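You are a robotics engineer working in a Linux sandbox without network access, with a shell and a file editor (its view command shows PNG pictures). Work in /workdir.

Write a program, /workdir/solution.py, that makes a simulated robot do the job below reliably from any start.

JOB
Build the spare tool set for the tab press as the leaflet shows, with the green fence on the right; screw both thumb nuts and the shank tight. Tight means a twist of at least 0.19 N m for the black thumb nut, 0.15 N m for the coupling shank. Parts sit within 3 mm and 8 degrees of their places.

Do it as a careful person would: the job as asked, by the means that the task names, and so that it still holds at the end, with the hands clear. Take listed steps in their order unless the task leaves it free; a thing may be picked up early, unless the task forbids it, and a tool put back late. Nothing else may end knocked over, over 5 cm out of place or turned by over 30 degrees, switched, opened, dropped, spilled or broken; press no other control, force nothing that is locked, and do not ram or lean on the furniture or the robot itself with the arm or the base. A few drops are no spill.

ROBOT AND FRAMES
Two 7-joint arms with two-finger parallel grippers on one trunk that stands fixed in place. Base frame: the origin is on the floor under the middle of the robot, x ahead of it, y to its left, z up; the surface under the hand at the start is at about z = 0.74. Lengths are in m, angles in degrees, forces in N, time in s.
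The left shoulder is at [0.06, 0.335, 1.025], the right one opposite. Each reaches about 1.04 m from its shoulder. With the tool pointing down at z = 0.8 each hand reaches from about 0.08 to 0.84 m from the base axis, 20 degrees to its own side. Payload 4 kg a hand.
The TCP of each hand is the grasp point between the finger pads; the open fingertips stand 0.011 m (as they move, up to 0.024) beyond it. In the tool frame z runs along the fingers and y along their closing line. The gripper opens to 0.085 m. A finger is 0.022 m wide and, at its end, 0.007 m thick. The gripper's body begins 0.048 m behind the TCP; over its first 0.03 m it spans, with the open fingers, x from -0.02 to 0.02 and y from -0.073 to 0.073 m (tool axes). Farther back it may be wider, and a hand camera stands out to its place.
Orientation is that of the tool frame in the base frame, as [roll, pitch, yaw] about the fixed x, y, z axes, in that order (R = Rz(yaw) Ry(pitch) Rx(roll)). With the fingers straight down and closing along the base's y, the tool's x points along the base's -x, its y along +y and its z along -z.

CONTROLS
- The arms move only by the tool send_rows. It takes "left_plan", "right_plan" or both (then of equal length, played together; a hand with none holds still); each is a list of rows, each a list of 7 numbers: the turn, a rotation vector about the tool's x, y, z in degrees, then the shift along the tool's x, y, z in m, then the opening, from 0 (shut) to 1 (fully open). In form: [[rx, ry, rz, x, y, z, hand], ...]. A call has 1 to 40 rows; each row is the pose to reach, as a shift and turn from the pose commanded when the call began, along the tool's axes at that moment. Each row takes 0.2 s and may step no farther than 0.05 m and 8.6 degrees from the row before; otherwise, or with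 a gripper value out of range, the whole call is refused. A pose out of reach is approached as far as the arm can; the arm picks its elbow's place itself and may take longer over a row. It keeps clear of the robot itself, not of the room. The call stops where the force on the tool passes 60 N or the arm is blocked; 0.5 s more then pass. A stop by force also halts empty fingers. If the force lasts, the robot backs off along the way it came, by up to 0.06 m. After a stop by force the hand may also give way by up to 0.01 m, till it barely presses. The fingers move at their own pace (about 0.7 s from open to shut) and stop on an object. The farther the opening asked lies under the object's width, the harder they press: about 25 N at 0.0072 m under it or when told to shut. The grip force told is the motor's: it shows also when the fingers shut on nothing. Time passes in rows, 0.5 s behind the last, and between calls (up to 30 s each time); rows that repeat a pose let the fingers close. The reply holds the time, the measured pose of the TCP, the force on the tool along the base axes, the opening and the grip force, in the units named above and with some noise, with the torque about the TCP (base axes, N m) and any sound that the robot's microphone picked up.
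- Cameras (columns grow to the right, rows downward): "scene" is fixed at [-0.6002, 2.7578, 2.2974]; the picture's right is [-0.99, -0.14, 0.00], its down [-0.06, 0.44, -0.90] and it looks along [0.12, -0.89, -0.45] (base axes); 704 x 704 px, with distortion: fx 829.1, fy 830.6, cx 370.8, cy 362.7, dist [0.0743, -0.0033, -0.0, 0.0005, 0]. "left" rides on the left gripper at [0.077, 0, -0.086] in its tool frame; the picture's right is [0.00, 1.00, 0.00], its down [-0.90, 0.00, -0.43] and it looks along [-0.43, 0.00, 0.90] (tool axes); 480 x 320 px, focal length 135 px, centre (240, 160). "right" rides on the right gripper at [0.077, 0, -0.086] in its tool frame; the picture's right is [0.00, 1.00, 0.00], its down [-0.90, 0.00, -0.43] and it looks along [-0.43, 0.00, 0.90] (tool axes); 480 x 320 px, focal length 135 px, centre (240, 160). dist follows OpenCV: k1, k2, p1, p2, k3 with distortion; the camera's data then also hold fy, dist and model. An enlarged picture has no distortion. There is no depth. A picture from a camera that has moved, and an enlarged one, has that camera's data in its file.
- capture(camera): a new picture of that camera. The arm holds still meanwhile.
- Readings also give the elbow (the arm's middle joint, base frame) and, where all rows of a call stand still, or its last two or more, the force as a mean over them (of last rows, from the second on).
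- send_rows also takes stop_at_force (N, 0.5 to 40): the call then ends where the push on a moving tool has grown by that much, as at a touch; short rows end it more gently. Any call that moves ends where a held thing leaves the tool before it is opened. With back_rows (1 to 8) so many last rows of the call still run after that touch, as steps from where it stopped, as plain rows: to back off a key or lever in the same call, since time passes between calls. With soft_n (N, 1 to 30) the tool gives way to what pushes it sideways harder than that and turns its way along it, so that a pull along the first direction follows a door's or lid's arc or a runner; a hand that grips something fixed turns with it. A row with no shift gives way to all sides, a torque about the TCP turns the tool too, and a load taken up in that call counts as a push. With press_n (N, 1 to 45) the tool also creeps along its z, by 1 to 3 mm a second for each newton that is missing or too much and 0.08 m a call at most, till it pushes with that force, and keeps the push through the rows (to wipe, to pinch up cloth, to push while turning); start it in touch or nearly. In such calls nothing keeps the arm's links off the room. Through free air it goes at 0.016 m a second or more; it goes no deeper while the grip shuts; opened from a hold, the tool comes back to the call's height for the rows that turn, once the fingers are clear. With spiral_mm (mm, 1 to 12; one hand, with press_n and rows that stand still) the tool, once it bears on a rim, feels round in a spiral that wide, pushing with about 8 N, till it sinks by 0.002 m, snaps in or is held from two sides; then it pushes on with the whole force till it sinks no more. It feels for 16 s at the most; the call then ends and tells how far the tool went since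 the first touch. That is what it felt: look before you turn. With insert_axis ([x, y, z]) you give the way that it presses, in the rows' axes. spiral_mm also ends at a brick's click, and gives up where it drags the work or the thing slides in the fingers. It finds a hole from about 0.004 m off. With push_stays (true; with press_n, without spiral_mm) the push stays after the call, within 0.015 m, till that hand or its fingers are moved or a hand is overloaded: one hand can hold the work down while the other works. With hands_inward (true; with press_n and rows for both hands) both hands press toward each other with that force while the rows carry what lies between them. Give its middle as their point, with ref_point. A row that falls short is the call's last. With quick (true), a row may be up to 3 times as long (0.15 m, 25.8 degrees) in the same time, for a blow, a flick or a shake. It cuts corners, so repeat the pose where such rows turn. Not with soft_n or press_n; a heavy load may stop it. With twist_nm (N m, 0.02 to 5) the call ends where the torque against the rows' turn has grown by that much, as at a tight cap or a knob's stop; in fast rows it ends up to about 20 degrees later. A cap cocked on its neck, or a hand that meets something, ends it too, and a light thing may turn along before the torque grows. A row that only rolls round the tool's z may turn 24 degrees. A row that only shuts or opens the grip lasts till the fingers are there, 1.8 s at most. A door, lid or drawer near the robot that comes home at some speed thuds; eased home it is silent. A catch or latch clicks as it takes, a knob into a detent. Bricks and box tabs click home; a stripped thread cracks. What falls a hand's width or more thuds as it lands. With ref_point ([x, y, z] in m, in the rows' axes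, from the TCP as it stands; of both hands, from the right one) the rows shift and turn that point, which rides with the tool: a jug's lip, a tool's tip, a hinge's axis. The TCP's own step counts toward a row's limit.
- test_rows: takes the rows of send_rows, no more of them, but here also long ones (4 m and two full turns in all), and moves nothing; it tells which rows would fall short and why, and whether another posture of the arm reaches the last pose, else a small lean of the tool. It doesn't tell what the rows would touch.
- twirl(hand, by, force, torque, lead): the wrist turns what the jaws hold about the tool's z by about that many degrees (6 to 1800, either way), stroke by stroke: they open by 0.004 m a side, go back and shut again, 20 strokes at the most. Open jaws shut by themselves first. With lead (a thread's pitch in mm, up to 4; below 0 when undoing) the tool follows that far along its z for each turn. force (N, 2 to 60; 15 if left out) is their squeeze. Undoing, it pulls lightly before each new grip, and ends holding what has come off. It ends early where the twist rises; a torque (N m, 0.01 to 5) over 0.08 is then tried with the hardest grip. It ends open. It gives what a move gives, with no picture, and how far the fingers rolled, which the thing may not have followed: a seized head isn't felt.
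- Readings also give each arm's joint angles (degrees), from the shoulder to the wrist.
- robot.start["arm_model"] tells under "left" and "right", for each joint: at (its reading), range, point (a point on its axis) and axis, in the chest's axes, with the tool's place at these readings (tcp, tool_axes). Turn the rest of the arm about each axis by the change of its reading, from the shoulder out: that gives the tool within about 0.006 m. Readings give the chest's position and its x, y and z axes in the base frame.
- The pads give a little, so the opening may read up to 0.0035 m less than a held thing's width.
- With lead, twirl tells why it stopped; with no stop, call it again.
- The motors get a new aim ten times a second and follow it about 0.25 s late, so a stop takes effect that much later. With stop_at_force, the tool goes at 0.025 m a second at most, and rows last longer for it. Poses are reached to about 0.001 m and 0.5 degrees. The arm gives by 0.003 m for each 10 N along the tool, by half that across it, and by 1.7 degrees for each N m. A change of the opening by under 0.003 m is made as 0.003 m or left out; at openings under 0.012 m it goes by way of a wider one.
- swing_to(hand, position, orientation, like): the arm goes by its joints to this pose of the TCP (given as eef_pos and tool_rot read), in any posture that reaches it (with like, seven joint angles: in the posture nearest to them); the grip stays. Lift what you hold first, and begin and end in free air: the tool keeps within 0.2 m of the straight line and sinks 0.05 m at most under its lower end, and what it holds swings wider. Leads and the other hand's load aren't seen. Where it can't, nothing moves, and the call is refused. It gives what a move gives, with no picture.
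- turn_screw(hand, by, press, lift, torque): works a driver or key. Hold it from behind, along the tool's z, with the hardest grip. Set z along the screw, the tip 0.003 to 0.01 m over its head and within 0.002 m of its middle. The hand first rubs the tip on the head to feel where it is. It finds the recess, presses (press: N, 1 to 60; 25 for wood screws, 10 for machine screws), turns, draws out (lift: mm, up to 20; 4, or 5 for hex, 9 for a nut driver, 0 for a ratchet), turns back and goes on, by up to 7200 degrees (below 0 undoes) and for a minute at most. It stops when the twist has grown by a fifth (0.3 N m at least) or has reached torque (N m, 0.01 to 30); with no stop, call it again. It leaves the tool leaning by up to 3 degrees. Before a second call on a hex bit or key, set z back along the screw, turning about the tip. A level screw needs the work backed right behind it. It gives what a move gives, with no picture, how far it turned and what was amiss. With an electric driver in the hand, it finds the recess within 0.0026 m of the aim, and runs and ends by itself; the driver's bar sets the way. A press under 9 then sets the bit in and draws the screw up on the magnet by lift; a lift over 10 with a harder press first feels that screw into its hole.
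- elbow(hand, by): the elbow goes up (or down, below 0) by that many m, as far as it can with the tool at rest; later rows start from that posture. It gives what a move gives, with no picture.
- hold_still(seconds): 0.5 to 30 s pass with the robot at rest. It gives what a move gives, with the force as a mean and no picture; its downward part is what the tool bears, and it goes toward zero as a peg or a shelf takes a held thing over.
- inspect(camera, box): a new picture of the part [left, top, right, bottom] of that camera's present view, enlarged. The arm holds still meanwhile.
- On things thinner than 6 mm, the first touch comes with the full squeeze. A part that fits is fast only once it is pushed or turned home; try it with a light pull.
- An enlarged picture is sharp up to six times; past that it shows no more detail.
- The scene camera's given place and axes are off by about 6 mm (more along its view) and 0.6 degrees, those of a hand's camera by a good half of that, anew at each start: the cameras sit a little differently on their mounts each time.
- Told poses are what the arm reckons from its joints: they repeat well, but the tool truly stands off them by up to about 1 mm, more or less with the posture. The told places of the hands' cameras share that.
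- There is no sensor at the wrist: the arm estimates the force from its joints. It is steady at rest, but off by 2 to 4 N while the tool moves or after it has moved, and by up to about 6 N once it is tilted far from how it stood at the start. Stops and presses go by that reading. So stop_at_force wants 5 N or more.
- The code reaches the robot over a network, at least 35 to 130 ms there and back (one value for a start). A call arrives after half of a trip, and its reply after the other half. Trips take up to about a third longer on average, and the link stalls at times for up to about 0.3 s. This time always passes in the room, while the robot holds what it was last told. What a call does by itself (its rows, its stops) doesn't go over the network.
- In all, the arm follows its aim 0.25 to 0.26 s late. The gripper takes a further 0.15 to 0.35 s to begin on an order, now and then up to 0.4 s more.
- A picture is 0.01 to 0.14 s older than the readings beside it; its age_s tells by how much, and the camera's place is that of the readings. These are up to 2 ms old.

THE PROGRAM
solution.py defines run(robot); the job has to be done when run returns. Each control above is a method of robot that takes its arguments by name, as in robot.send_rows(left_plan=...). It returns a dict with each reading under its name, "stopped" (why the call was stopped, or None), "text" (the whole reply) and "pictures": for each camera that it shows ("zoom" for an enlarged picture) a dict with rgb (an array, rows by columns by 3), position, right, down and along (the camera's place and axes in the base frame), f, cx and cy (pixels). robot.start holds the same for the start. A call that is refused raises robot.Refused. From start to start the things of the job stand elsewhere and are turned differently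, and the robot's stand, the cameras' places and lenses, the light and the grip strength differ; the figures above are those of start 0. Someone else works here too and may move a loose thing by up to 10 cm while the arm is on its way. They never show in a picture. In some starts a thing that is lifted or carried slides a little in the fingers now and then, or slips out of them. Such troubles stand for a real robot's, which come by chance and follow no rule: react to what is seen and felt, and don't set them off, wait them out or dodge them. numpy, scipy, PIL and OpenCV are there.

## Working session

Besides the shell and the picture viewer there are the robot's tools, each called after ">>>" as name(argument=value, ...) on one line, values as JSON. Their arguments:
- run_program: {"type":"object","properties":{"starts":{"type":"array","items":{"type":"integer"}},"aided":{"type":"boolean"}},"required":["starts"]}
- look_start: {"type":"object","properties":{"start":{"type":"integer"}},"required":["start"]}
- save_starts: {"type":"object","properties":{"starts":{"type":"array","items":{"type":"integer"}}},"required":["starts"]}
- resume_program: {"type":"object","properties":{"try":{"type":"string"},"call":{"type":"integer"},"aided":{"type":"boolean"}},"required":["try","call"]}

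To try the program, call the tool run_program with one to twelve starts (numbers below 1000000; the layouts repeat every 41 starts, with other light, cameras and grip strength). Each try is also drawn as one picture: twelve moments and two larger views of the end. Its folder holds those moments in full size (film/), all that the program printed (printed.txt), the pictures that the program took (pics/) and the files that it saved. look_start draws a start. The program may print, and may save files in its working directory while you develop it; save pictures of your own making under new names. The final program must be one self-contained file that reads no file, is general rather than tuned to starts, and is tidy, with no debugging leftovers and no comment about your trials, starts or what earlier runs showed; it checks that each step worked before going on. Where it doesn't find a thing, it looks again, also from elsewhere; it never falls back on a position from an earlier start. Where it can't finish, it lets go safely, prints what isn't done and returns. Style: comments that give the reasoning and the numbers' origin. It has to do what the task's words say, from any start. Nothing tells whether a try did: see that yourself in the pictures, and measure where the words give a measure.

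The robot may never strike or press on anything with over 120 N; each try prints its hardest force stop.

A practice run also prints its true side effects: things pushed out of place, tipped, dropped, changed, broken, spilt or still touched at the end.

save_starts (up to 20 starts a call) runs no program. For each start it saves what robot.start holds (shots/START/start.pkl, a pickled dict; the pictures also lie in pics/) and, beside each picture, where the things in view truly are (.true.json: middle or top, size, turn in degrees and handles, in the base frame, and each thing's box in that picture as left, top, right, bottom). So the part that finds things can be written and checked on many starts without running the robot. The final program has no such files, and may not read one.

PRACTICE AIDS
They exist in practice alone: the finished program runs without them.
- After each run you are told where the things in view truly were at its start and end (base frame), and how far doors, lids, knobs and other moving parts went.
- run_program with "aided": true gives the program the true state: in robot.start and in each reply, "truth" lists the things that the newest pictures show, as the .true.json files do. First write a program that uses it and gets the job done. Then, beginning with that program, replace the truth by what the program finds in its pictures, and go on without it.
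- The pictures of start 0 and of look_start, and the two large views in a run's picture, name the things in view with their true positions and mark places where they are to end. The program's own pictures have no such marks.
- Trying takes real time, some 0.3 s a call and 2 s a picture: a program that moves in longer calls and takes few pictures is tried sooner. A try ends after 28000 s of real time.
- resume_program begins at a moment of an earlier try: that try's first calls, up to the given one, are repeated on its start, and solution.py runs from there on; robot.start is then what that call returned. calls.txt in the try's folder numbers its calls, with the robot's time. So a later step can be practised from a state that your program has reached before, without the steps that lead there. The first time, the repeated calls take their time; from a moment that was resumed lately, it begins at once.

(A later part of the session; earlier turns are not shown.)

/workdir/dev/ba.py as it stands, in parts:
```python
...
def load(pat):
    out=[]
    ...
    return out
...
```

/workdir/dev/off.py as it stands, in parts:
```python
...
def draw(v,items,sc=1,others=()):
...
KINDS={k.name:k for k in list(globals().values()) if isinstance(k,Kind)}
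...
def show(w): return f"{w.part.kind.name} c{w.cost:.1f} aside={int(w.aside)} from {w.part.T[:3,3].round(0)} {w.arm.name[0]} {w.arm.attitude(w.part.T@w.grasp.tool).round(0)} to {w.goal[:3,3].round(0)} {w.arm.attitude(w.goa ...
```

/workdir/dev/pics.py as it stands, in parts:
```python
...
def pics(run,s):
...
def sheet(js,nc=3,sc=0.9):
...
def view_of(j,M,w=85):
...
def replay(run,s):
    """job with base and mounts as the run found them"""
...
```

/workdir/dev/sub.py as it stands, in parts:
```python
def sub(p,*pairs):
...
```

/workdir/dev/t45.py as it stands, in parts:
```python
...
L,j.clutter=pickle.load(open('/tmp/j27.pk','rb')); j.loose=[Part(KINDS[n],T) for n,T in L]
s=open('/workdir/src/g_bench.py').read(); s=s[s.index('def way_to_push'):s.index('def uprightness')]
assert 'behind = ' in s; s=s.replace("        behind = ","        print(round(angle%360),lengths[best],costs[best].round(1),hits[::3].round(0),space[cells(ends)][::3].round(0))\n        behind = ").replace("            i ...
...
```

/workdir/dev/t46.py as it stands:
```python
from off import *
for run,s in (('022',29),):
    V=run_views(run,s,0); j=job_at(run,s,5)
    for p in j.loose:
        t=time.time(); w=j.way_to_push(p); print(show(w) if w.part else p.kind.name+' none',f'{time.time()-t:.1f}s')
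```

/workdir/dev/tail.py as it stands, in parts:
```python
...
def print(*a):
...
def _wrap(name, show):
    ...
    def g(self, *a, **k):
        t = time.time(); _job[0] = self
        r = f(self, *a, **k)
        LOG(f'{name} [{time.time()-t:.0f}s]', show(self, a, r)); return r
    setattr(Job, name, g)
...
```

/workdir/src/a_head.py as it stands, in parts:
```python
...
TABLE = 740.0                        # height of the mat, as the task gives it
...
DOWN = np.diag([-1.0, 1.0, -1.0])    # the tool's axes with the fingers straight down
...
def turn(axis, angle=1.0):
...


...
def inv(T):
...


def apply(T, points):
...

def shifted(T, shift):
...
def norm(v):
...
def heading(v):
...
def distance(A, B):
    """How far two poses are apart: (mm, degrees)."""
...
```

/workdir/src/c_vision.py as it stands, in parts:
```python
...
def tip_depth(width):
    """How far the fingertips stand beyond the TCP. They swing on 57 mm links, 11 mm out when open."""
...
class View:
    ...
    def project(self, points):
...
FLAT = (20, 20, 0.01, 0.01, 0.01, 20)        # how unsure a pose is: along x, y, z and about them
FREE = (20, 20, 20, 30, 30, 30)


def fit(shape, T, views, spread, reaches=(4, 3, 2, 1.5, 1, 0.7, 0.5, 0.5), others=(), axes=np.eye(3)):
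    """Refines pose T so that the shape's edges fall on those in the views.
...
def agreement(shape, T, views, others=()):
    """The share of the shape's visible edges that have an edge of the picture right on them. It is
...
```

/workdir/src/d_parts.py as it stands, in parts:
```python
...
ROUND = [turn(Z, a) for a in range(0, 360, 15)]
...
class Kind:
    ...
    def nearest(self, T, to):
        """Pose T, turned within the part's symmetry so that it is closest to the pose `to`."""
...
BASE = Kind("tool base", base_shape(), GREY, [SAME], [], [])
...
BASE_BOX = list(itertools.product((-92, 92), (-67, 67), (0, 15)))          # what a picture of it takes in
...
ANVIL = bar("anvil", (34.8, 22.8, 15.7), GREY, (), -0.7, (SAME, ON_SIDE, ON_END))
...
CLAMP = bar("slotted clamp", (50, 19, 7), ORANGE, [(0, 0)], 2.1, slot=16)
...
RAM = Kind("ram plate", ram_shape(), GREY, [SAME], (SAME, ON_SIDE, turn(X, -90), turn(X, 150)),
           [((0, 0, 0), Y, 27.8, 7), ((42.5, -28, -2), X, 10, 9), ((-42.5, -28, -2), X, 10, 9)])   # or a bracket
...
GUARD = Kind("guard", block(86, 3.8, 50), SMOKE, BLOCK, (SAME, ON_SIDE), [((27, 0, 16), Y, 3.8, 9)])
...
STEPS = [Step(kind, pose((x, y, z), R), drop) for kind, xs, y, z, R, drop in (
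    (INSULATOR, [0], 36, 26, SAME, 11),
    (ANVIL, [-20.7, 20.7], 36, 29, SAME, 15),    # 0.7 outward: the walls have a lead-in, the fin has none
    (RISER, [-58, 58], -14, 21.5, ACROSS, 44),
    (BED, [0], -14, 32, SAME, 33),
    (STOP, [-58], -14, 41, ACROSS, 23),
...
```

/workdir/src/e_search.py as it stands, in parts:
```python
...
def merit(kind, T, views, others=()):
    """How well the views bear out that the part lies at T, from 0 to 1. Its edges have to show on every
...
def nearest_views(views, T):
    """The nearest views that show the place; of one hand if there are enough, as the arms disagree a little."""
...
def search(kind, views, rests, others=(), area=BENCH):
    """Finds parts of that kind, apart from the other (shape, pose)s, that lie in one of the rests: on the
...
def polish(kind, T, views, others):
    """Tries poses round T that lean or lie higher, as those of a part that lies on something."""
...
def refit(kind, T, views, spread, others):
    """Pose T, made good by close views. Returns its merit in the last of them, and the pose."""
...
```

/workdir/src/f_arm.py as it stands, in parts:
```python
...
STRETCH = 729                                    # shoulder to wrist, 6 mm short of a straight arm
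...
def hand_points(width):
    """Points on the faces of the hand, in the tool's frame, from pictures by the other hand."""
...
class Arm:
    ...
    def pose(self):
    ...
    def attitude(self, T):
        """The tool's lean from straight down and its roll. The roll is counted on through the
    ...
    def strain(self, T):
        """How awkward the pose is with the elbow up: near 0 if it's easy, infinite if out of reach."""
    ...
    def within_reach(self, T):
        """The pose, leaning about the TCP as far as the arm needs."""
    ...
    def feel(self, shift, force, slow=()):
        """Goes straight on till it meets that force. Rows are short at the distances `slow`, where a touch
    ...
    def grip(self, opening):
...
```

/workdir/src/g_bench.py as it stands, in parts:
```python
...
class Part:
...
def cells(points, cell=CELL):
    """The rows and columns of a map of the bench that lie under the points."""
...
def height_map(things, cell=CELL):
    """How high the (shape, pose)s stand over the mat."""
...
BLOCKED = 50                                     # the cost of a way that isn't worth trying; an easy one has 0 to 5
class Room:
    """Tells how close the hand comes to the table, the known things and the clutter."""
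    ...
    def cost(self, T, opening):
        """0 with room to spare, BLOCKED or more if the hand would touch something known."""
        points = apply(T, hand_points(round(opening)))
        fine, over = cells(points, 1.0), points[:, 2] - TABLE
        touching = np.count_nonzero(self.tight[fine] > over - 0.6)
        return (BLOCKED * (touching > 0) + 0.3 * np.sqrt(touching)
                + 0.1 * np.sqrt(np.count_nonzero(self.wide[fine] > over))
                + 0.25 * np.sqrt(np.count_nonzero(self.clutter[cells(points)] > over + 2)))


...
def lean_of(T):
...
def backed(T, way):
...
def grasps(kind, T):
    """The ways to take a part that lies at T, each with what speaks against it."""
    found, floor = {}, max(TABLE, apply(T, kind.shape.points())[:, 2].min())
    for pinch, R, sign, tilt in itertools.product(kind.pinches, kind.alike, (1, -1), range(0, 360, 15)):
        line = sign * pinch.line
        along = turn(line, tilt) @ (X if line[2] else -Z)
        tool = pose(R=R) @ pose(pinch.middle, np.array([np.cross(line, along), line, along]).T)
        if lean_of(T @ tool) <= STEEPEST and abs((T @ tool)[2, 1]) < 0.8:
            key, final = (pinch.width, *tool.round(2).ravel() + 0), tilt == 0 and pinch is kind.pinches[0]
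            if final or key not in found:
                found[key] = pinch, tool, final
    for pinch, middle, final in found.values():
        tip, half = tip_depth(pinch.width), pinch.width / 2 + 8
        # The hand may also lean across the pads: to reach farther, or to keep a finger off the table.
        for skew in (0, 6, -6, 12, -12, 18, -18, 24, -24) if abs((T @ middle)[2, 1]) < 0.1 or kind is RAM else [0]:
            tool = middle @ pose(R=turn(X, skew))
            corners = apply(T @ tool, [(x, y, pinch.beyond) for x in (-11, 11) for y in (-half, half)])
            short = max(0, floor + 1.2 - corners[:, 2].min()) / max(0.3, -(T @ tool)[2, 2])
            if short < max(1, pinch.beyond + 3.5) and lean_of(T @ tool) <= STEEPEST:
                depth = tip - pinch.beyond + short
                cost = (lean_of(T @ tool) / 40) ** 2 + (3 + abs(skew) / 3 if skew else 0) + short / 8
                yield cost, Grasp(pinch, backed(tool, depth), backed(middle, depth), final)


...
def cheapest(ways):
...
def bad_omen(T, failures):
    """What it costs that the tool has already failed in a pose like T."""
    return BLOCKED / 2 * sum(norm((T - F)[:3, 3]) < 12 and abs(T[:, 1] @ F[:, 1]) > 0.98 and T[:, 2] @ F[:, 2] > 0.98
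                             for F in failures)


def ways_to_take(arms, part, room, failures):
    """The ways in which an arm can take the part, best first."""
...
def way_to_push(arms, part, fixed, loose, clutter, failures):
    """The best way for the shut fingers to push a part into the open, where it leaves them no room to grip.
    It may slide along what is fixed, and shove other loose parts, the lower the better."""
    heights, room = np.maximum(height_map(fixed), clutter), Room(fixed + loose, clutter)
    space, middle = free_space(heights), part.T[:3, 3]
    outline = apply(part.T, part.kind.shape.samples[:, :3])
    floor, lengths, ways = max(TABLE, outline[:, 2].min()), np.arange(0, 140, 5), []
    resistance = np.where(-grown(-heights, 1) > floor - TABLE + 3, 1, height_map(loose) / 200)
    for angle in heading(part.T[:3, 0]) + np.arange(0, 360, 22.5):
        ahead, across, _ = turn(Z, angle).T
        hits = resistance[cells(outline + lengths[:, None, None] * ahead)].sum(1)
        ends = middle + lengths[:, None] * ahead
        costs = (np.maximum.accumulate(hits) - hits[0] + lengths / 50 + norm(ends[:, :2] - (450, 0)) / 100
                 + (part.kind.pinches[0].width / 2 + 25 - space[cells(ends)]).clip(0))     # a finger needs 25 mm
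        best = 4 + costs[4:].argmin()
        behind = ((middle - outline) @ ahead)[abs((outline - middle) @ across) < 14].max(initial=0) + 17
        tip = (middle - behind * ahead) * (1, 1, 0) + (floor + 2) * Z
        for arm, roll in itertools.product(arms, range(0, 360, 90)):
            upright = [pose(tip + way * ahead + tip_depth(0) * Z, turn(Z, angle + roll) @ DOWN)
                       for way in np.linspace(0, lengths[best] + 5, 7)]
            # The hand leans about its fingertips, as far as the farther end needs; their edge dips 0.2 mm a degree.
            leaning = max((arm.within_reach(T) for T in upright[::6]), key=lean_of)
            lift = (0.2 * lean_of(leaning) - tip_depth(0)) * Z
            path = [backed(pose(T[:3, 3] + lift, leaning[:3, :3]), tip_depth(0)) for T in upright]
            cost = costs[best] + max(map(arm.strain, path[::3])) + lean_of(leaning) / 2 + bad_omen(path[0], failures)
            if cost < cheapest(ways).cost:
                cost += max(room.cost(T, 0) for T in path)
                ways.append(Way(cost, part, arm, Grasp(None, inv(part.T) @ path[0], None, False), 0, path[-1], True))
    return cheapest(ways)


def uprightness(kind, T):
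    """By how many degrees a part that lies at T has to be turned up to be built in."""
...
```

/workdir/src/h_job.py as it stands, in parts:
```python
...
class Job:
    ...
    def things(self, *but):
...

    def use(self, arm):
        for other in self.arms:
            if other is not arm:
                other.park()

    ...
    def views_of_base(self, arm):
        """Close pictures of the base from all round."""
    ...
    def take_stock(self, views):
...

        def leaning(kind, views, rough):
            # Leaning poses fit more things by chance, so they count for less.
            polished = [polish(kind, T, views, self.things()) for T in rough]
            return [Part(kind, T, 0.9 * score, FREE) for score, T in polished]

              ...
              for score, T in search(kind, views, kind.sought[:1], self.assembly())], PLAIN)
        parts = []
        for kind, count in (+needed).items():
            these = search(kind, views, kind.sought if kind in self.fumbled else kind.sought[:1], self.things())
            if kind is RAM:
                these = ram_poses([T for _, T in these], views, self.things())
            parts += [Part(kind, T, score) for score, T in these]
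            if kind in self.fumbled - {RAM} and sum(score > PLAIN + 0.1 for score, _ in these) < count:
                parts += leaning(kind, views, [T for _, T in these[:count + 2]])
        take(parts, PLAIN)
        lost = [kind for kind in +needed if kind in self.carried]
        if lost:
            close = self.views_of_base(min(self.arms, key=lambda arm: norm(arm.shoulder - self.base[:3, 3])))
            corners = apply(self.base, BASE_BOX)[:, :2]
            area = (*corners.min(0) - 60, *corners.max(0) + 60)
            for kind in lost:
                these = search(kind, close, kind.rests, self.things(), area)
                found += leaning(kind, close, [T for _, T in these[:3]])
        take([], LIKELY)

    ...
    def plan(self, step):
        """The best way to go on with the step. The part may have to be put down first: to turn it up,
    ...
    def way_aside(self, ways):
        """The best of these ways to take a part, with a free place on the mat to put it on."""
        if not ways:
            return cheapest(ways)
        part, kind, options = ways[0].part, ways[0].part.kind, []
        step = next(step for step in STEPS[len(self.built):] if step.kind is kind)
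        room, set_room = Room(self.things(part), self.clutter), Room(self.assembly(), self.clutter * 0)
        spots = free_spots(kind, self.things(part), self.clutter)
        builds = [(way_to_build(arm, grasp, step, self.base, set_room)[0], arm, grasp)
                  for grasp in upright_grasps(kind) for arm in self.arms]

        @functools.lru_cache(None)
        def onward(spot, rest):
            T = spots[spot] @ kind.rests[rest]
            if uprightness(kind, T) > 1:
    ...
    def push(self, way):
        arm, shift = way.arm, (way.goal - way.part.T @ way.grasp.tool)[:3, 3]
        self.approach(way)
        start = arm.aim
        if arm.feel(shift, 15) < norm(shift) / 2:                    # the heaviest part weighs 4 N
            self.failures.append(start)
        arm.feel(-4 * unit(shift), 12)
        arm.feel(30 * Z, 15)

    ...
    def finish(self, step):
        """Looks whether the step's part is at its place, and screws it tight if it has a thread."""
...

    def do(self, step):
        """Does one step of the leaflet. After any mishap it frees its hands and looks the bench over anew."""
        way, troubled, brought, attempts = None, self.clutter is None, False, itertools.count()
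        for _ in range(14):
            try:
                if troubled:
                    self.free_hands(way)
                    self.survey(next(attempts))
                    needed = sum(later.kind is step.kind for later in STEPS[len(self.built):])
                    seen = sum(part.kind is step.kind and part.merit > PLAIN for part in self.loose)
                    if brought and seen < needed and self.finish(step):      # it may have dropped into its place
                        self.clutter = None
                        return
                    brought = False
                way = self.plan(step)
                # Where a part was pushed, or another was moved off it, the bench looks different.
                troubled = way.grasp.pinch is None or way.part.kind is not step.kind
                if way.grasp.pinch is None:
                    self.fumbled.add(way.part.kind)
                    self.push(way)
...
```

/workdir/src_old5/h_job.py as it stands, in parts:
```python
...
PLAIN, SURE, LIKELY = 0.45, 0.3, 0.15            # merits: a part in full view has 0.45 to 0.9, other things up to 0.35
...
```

```bash
cd /workdir/dev; python3 - <<'E'
from pics import *
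P,calls=pics('023',32); sheet([p for p in P if p['call'] in (104,118,163,167,171,174,226,229,281,284,341,344)])
print(' '.join(f"{c[0]}:{c[1]}{c[-1][:2]}" for c in calls[108:124]+calls[168:178]+calls[224:233]+calls[279:293]))
E
```

```text
109:240.0se 110:244.2se 111:244.3in 112:245.6se 113:247.4se 114:249.2se 115:250.8se 116:253.8se 117:253.9in 118:254.1in 119:255.3se 120:257.5se 121:261.2sw 122:264.0se 123:264.1in 124:266.5se 169:366.7in 170:390.0se 171:390.1in 172:391.3se 173:394.5se 174:394.6in 175:396.8se 176:400.2sw 177:402.8se 178:402.9in 225:528.6se 226:528.7in 227:529.9se 228:533.1se 229:533.2in 230:535.5se 231:538.9sw 232:541.9se 233:542.0in 280:673.8se 281:673.9in 282:675.2se 283:678.4se 284:678.5in 285:679.8se 286:681.6se 287:683.4se 288:685.2se 289:687.0se 290:689.0se 291:692.3sw 292:695.1se 293:695.2in
```

View /tmp/v.png

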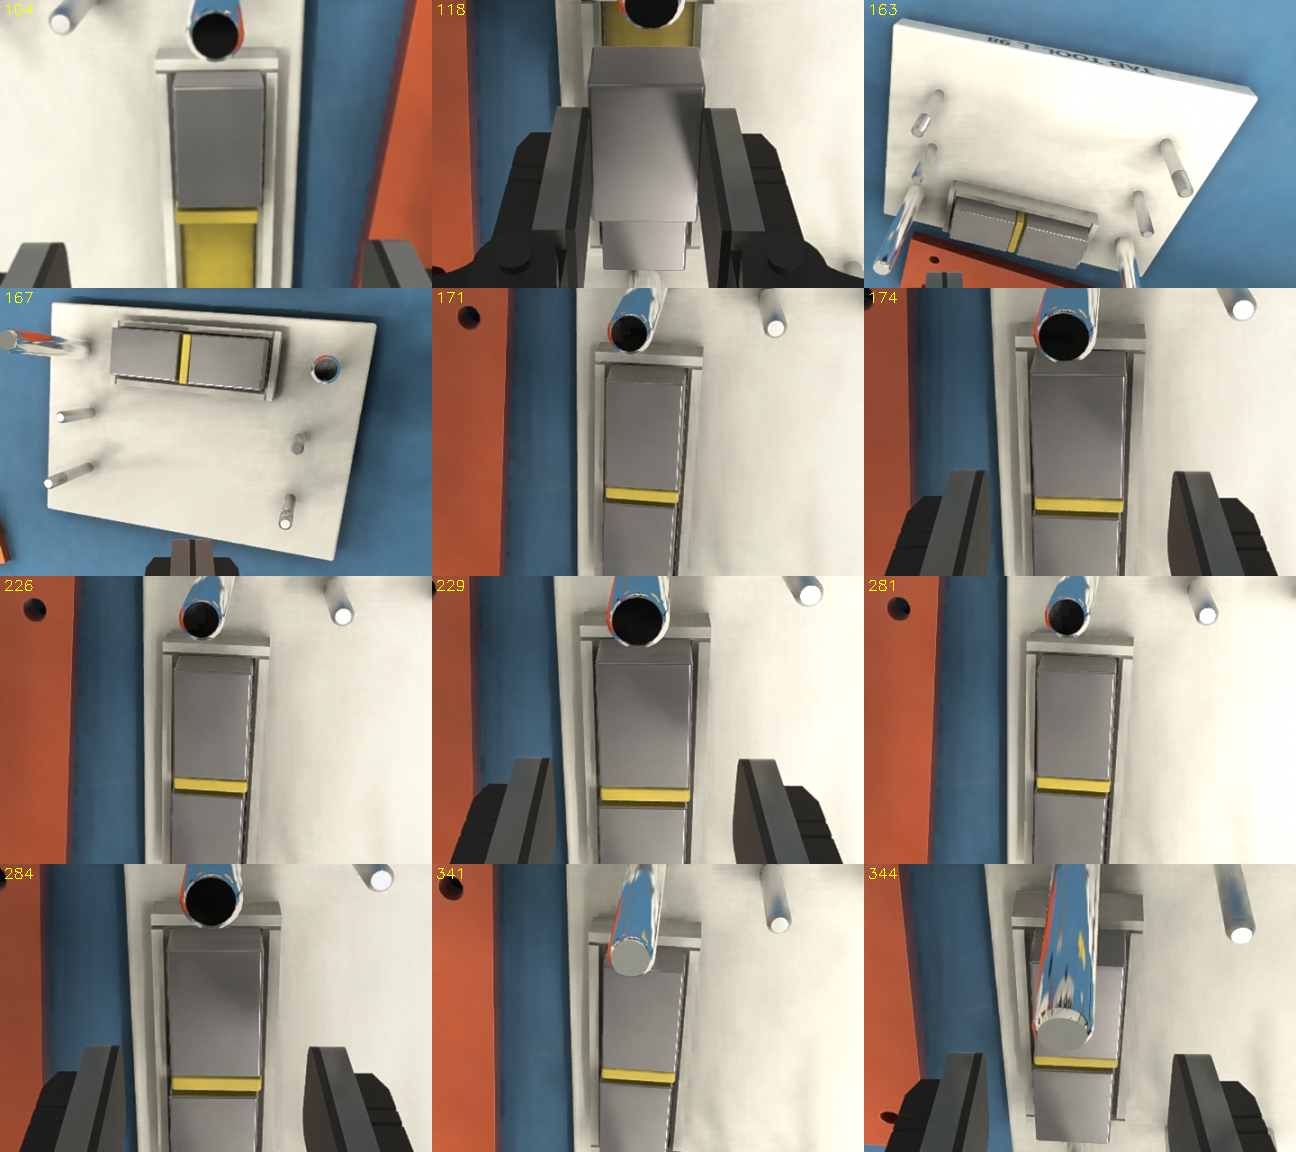

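```bash
cd /workdir/dev; export OMP_NUM_THREADS=1 OPENBLAS_NUM_THREADS=1; cat > t49.py <<'E'
from pics import *
j,P=replay('023',32); j.built=STEPS[:2]; ims=[]
for first in map(int,sys.argv[1:]):
    k=[i for i,p in enumerate(P) if p['call']==first][0]; close=None; best=0
    for a in j.arms:
        c=[view_of(p,a.mount,30) for p in P[k+16:k+22]]; sh=agreement(BASE.shape,fit(BASE.shape,j.base,c,(1,1,1,.1,.1,1))[0],c)
        if sh>best: best,close,arm=sh,c,a
    corners=apply(j.base,BASE_BOX)[:,:2]; area=(*corners.min(0)-60,*corners.max(0)+60); B=inv(j.base)
    t=time.time(); these=search(ANVIL,close,ANVIL.rests,j.things(),area); print(first,arm.name,round(best,2),f'{time.time()-t:.0f}s')
    f=lambda m,T:f"  {m:.2f} {(B@T)[:3,3].round(1)} yaw {heading((B@T)[:3,0]):.0f} up {uprightness(ANVIL,T):.0f}"
    for m,T in these[:4]: print(f(m,T),'->',f(*polish(ANVIL,T,close,j.things())))
    T0=j.base@STEPS[2].place; near=nearest_views(close,T0); print('  place',round(merit(ANVIL,T0,near,j.things()),2),'->',f(*polish(ANVIL,T0,close,j.things())))
    for v in near[:3]:
        u=tuple(map(float,v.project(T0[:3,3])*3)); ims.append(cv2.getRectSubPix(draw(v,[(ANVIL.shape,these[0][1])],3,j.things()),(420,320),u))
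cv2.imwrite('/tmp/v.png',np.vstack([np.hstack(ims[i:i+3]) for i in range(0,len(ims),3)]))
E
python3 t49.py 123 405
```

```text
123 left 0.77 12s
  0.48 [20.  36.9 29.1] yaw -180 up 10 ->   0.72 [19.8 36.7 28.4] yaw -180 up 7
  0.22 [-56.4  19.1  33.3] yaw 36 up 88 ->   0.23 [-52.2  24.9  36.6] yaw -68 up 77
  0.21 [60.4 -6.5 58.7] yaw 89 up 90 ->   0.21 [60.4 -6.5 58.7] yaw 89 up 90
  0.18 [65.7 17.2 34.6] yaw -68 up 86 ->   0.24 [59.6 17.7 43.6] yaw 172 up 79
  place 0.38 ->   0.71 [19.9 36.5 27.9] yaw 1 up 6
405 left 0.81 13s
  0.21 [-66.3  16.8  22.5] yaw 87 up 88 ->   0.23 [-67.1  16.8  20. ] yaw 88 up 76
  0.21 [57.7 -9.9 63.4] yaw 4 up 90 ->   0.21 [57.7 -9.9 63.4] yaw 4 up 90
  0.20 [59.4 -6.  63. ] yaw 83 up 86 ->   0.22 [61.4 -7.2 66.6] yaw 85 up 73
  0.20 [64.  -9.3 52.6] yaw 89 up 81 ->   0.20 [64.  -9.3 52.6] yaw 89 up 81
  place 0.36 ->   0.74 [20.4 35.9 30.8] yaw 6 up 16
```

View /tmp/v.png

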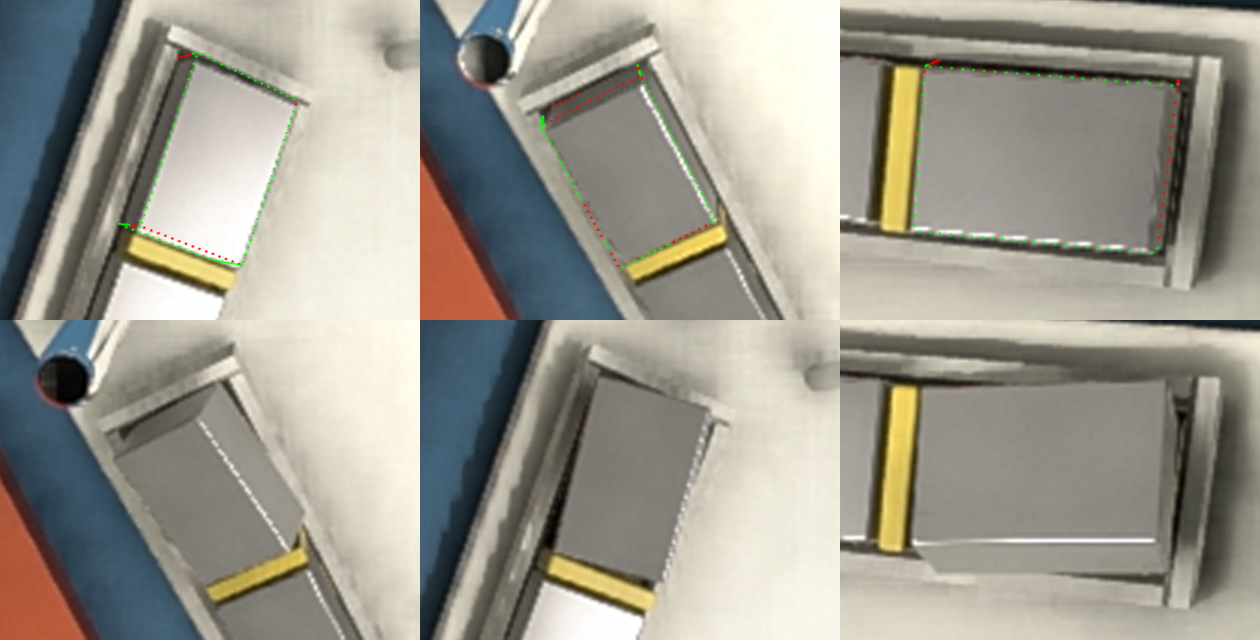

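```bash
cd /workdir/dev; export OMP_NUM_THREADS=1 OPENBLAS_NUM_THREADS=1; cat > t50.py <<'E'
from pics import *
j,P=replay('023',32); j.built=STEPS[:2]; ims=[]; B=inv(j.base)
k=[i for i,p in enumerate(P) if p['call']==123][0]; a=j.arms[0]
close=[view_of(p,a.mount,30) for p in P[k+16:k+22]]
m,T0=polish(ANVIL,j.base@STEPS[2].place,close,j.things())
f=lambda m,T:f"  {m:.2f} {(B@T)[:3,3].round(1)} yaw {heading((B@T)[:3,0]):.0f} up {uprightness(ANVIL,T):.0f}"
print(f(m,T0))
for c1,c2 in ((171,174),(281,284),(341,344)):
  for a in j.arms:
    V=[view_of(p,a.mount,37) for p in P if p['call'] in (c1,c2)]
    Tb,sh=fit(BASE.shape,j.base,V,(2,2,.3,.1,.1,1))
    m1,T1=refit(ANVIL,T0,V[:1],FREE,j.things()); m2,T2=refit(ANVIL,T1,V,FREE,j.things())
    print(c1,a.name,round(sh,2),'tcp',(B@V[1].tool)[:3,3].round(1),f(m1,T1),f(m2,T2))
    if a is j.arms[0]: ims+=[draw(V[0],[(ANVIL.shape,T1)],1.2,j.things()),draw(V[1],[(ANVIL.shape,T2)],1.2,j.things())]
cv2.imwrite('/tmp/v.png',np.vstack([np.hstack(ims[i:i+2]) for i in range(0,4,2)]))
E
python3 t50.py
```

```text
  0.71 [19.9 36.5 27.9] yaw 1 up 6
171 left 0.77 tcp [20.  33.  88.6]   0.79 [22.2 35.9 34.2] yaw -0 up 3   0.78 [24.1 35.  40.1] yaw 0 up 1
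171 right 0.24 tcp [20.  33.  88.6]   0.65 [14.7 33.7 32.7] yaw -0 up 6   0.72 [14.  34.4 26.8] yaw -0 up 7
281 left 0.81 tcp [18.5 35.  88.1]   0.79 [21.9 36.3 34.1] yaw -0 up 5   0.79 [21.9 36.4 33.3] yaw -0 up 3
281 right 0.23 tcp [18.5 35.  88.1]   0.61 [14.7 33.8 32.7] yaw -0 up 6   0.71 [14.7 34.3 26.6] yaw -0 up 5
341 left 0.6 tcp [40.4 32.4 93. ]   0.58 [27.8 35.3 41. ] yaw -1 up 5   0.48 [25.1 34.8 37.2] yaw -0 up 5
341 right 0.2 tcp [40.4 32.4 93. ]   0.62 [13.  33.4 32.3] yaw -0 up 3   0.39 [13.6 33.5 28. ] yaw 0 up 1
```

View /tmp/v.png

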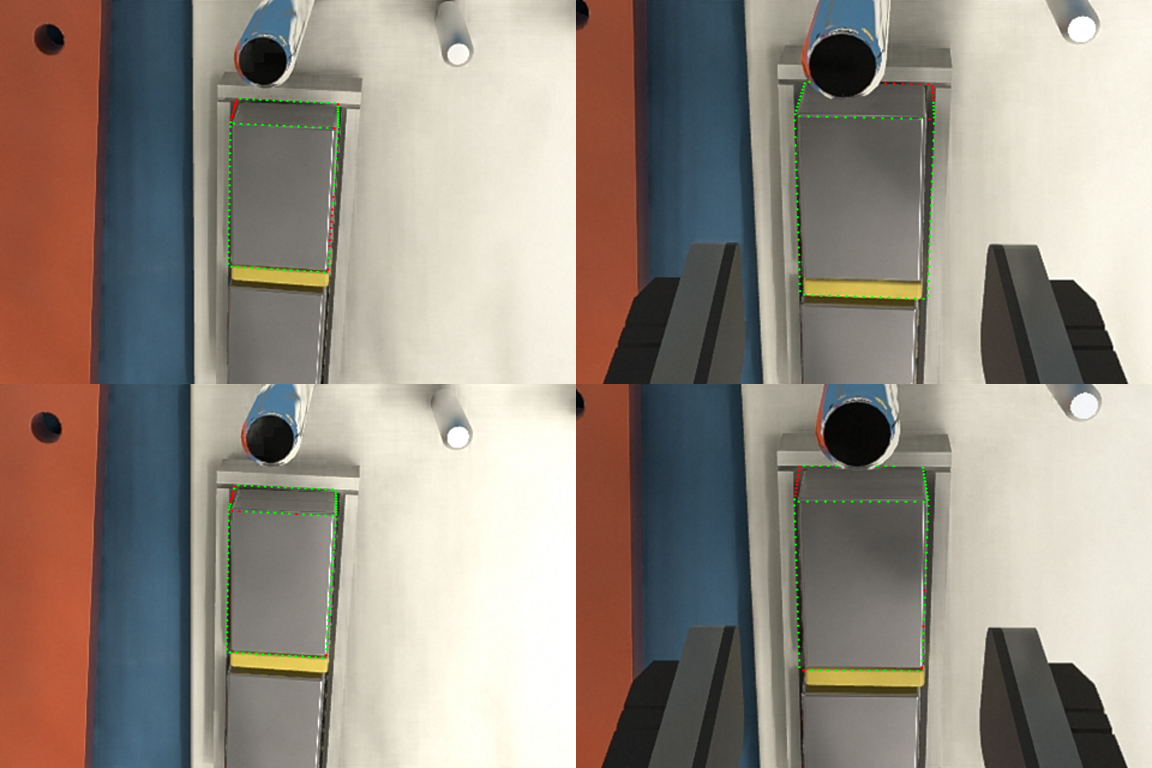

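```bash
cd /workdir/dev; export OMP_NUM_THREADS=1 OPENBLAS_NUM_THREADS=1; cp -r ../src ../src_old6; python3 - <<'E'
from sub import sub
sub('src/g_bench.py',
'''        points = apply(T, hand_points(round(opening)))
        fine, over = cells(points, 1.0), points[:, 2] - TABLE
        touching = np.count_nonzero(self.tight[fine] > over - 0.6)
''','''        hand = hand_points(round(opening))
        points = apply(T, hand)
        fine, over = cells(points, 1.0), points[:, 2] - TABLE
        touching = np.count_nonzero(self.tight[fine] > over - 0.6)
        # Low clutter is measured, not guessed, and a point of the hand's body stands for much more than a finger's.
        weights = np.where((hand[:, 2] < -48) & (over < 60), 36, 1)
''',
'''0.25 * np.sqrt(np.count_nonzero(self.clutter[cells(points)] > over + 2)))''','''0.25 * np.sqrt(weights[self.clutter[cells(points)] > over + 2].sum()))''',
'''        for skew in (0, 6, -6, 12, -12, 18, -18, 24, -24) if abs((T @ middle)[2, 1]) < 0.1 or kind is RAM else [0]:
''','''        level = abs((T @ middle)[2, 1]) < 0.1
        for skew in (0, 6, -6, 12, -12, 18, -18, 24, -24) if level or len(kind.alike) < len(ROUND) else [0]:
''',
'''    """What it costs that the tool has already failed in a pose like T."""
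    return BLOCKED / 2 * sum(norm((T - F)[:3, 3]) < 12 and abs(T[:, 1] @ F[:, 1]) > 0.98 and T[:, 2] @ F[:, 2] > 0.98
                             for F in failures)
''','''    """What it costs that the tool has already failed in a pose like T; less with its camera on the other side."""
    return sum(BLOCKED / (2 if T[:, 1] @ F[:, 1] > 0 else 5) for F in failures
               if norm((T - F)[:3, 3]) < 12 and abs(T[:, 1] @ F[:, 1]) > 0.98 and T[:, 2] @ F[:, 2] > 0.98)
''',
'''    """The best way for the shut fingers to push a part into the open, where it leaves them no room to grip.
    It may slide along what is fixed, and shove other loose parts, the lower the better."""
    heights, room = np.maximum(height_map(fixed), clutter), Room(fixed + loose, clutter)
''','''    """The best way for the shut fingers to push a part that they can't grip into the open and into easy reach.
    It may slide along what is fixed, and shove other loose parts, the lower the better."""
    heights, room, itself = np.maximum(height_map(fixed), clutter), Room(fixed + loose, clutter), Room([part.thing], clutter * 0)
''',
'''                 + (part.kind.pinches[0].width / 2 + 25 - space[cells(ends)]).clip(0))     # a finger needs 25 mm
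''','''                 + (part.kind.pinches[0].width / 2 + 25 - space[cells(ends)]).clip(0)      # a finger needs 25 mm
                 + (np.min([norm((ends - arm.shoulder)[:, :2]) for arm in arms], 0) - STRETCH).clip(0) / 4)
''',
'''            upright = [pose(tip + way * ahead + tip_depth(0) * Z, turn(Z, angle + roll) @ DOWN)
                       for way in np.linspace(0, lengths[best] + 5, 7)]
            # The hand leans about its fingertips, as far as the farther end needs; their edge dips 0.2 mm a degree.
            leaning = max((arm.within_reach(T) for T in upright[::6]), key=lean_of)
            lift = (0.2 * lean_of(leaning) - tip_depth(0)) * Z
            path = [backed(pose(T[:3, 3] + lift, leaning[:3, :3]), tip_depth(0)) for T in upright]
            cost = costs[best] + max(map(arm.strain, path[::3])) + lean_of(leaning) / 2 + bad_omen(path[0], failures)
            if cost < cheapest(ways).cost:
                cost += max(room.cost(T, 0) for T in path)
''','''            # The hand leans as far as the farther end needs, and the fingertips' lowest edge does the pushing.
            R = max((arm.within_reach(pose(at + tip_depth(0) * Z, turn(Z, angle + roll) @ DOWN)) for at in track[::6]),
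                    key=lean_of)[:3, :3]
            corners = np.array([R @ (x, y, tip_depth(0)) for x in (-11, 11) for y in (-7, 7)])
            lowest = corners[:, 2].min()
            path = [pose(at - np.r_[corners[corners[:, 2] < lowest + 2, :2].mean(0), lowest], R) for at in track]
            cost = costs[best] + max(map(arm.strain, path[::3])) + lean_of(path[0]) / 3 + bad_omen(path[0], failures)
            if cost < cheapest(ways).cost:
                cost += max(itself.cost(path[0], 0), *(room.cost(T, 0) for T in path))
''',
'''        tip = (middle - behind * ahead) * (1, 1, 0) + (floor + 2) * Z
''','''        track = [(middle + (way - behind) * ahead) * (1, 1, 0) + (floor + 2) * Z
                 for way in np.linspace(0, lengths[best] + 5, 7)]
''')
sub('src/g_bench.py','''    heights, room, itself = np.maximum(height_map(fixed), clutter), Room(fixed + loose, clutter), Room([part.thing], clutter * 0)
''','''    heights = np.maximum(height_map(fixed), clutter)
    room, itself = Room(fixed + loose, clutter), Room([part.thing], clutter * 0)
''')
sub('src/c_vision.py','''FREE = (20, 20, 20, 30, 30, 30)
''','''FREE = (20, 20, 20, 30, 30, 30)
PROPPED = (20, 20, 0.1, 0.5, 0.5, 20)        # height and lean are known from close views from all round
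''')
sub('src/h_job.py',
'''        def leaning(kind, views, rough):''','''        def leaning(kind, views, rough, spread):''',
'0.9 * score, FREE)','0.9 * score, spread)',
'[T for _, T in these[:count + 2]])','[T for _, T in these[:count + 2]], FREE)',
'''            close = self.views_of_base(min(self.arms, key=lambda arm: norm(arm.shoulder - self.base[:3, 3])))
            corners = apply(self.base, BASE_BOX)[:, :2]
''','''            arm = min(self.arms, key=lambda arm: norm(arm.shoulder - self.base[:3, 3]))
            self.base = arm.base
            close, corners = self.views_of_base(arm), apply(self.base, BASE_BOX)[:, :2]
''',
'''                these = search(kind, close, kind.rests, self.things(), area)
                found += leaning(kind, close, [T for _, T in these[:3]])
''','''                rough = [T for _, T in search(kind, close, kind.rests, self.things(), area)[:3]]
                place = self.base @ self.next_step(kind).place       # it may have slipped on its way down
                found += leaning(kind, close, rough + [place, shifted(place, 8 * Z)], PROPPED)
''',
'''    def use(self, arm):''','''    def next_step(self, kind):
        return next(step for step in STEPS[len(self.built):] if step.kind is kind)

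    def use(self, arm):''',
'''        step = next(step for step in STEPS[len(self.built):] if step.kind is kind)
        room,''','''        step = self.next_step(kind)
        room,''',
'''        start = arm.aim
        if arm.feel(shift, 15) < norm(shift) / 2:                    # the heaviest part weighs 4 N
            self.failures.append(start)
''','''        self.failures.append(arm.aim)            # if the part stays here, another push is to be tried
        arm.feel(shift, 15)                      # the heaviest part weighs 4 N
''',
'''                    needed = sum(later.kind is step.kind for later in STEPS[len(self.built):])
                    seen = sum(part.kind is step.kind and part.merit > PLAIN for part in self.loose)
                    if brought and seen < needed and self.finish(step):      # it may have dropped into its place
''','''                    if brought and self.may_be_in_place(step) and self.finish(step):
''',
'''    def do(self, step):''','''    def may_be_in_place(self, step):
        """Whether a part that was lost may have dropped into its place: one is seen nowhere else."""
        place, elsewhere = self.base @ step.place, 0
        for part in self.loose:
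            if part.kind is step.kind and part.merit > PLAIN:
                T = part.kind.nearest(part.T, place)
                elsewhere += norm((T - place)[:2, 3]) > 2.5 or distance(T, place)[1] > 4
        return elsewhere < sum(later.kind is step.kind for later in STEPS[len(self.built):])

    def do(self, step):''')
E
cat > t47.py <<'E'
from pics import *
j,P=replay('023',38); j.built=STEPS[:9]; j.carried={GUARD}
L,j.clutter=pickle.load(open('/tmp/j38.pk','rb')); j.loose=[Part(KINDS[n],T) for n,T in L]
p=[p for p in j.loose if p.kind is CLAMP][0]
for w in j.ways_to_take(p)[:14]: print(round(w.cost,1),w.grasp.pinch.width,round(distance(w.grasp.tool,w.grasp.settled)[1]),w.arm.name,w.arm.attitude(p.T@w.grasp.tool).round(),round(w.arm.strain(p.T@w.grasp.tool),1))
print(show(j.plan(STEPS[9]))); t=time.time(); w=j.way_to_push(p); print(show(w),(p.T@w.grasp.tool)[:3,3],time.time()-t)
E
python3 t47.py; python3 t45.py | tail -1; python3 t46.py | cut -c1-130 | head -7
```

```text
5.0 50 0 left [ 24. -38.   0. 212.] 1.0
5.1 50 0 left [ 24. -38.   0. 212.] 1.0
14.1 50 0 left [ 24. -38.   0.  32.] 1.0
14.3 50 0 left [ 24. -38.   0.  32.] 1.0
slotted clamp c11.0 aside=1 from [881. 273. 744.] l [ 24. -38.   0. 212.] to [350.  35. 764.] [-45.   0.   0.  90.]
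slotted clamp c22.6 aside=1 from [881. 273. 744.] l [ -2. -24.   0. 190.] to [844. 269. 769.] [ -2. -24.   0. 190.] [912.75 281.51 769.41] 2.0937576293945312
bed c69.6 aside=1 from [755.   8. 745.] l [ -0.   0.   0. 202.] to [726.  78. 767.] [  0.  -0.   0. 202.]
thumb nut c12.3 aside=1 from [767. -40. 747.] l [ -7. -14.   0. 225.] to [751. -57. 768.] [ -7. -14.   0. 225.] 0.6s
thumb nut c1.5 aside=1 from [359. -74. 747.] r [ -0.  -0.   0. 157.] to [355. -72. 767.] [  0.  -0.   0. 157.] 0.1s
end stop c13.9 aside=1 from [463. 407. 744.] l [ -0.   0.   0. 136.] to [455. 399. 767.] [  0.  -0.   0. 136.] 0.7s
guard c11.1 aside=1 from [758. 270. 769.] l [ 0. -0.  0. 87.] to [759. 295. 771.] [ 0. -0.  0. 87.] 1.1s
side fence c4.5 aside=1 from [580. 386. 744.] l [  0.  -0.   0. 281.] to [595. 388. 767.] [  0.  -0.   0. 281.] 0.9s
bed c3.1 aside=1 from [637.  90. 745.] l [ 0.  0. -0. 91.] to [637. 120. 767.] [ 0. -0.  0. 91.] 0.2s
slotted clamp c2.8 aside=1 from [513. 248. 744.] l [  0.   0.  -0. 247.] to [514. 249. 767.] [  0.  -0.   0. 247.] 0.2s
```

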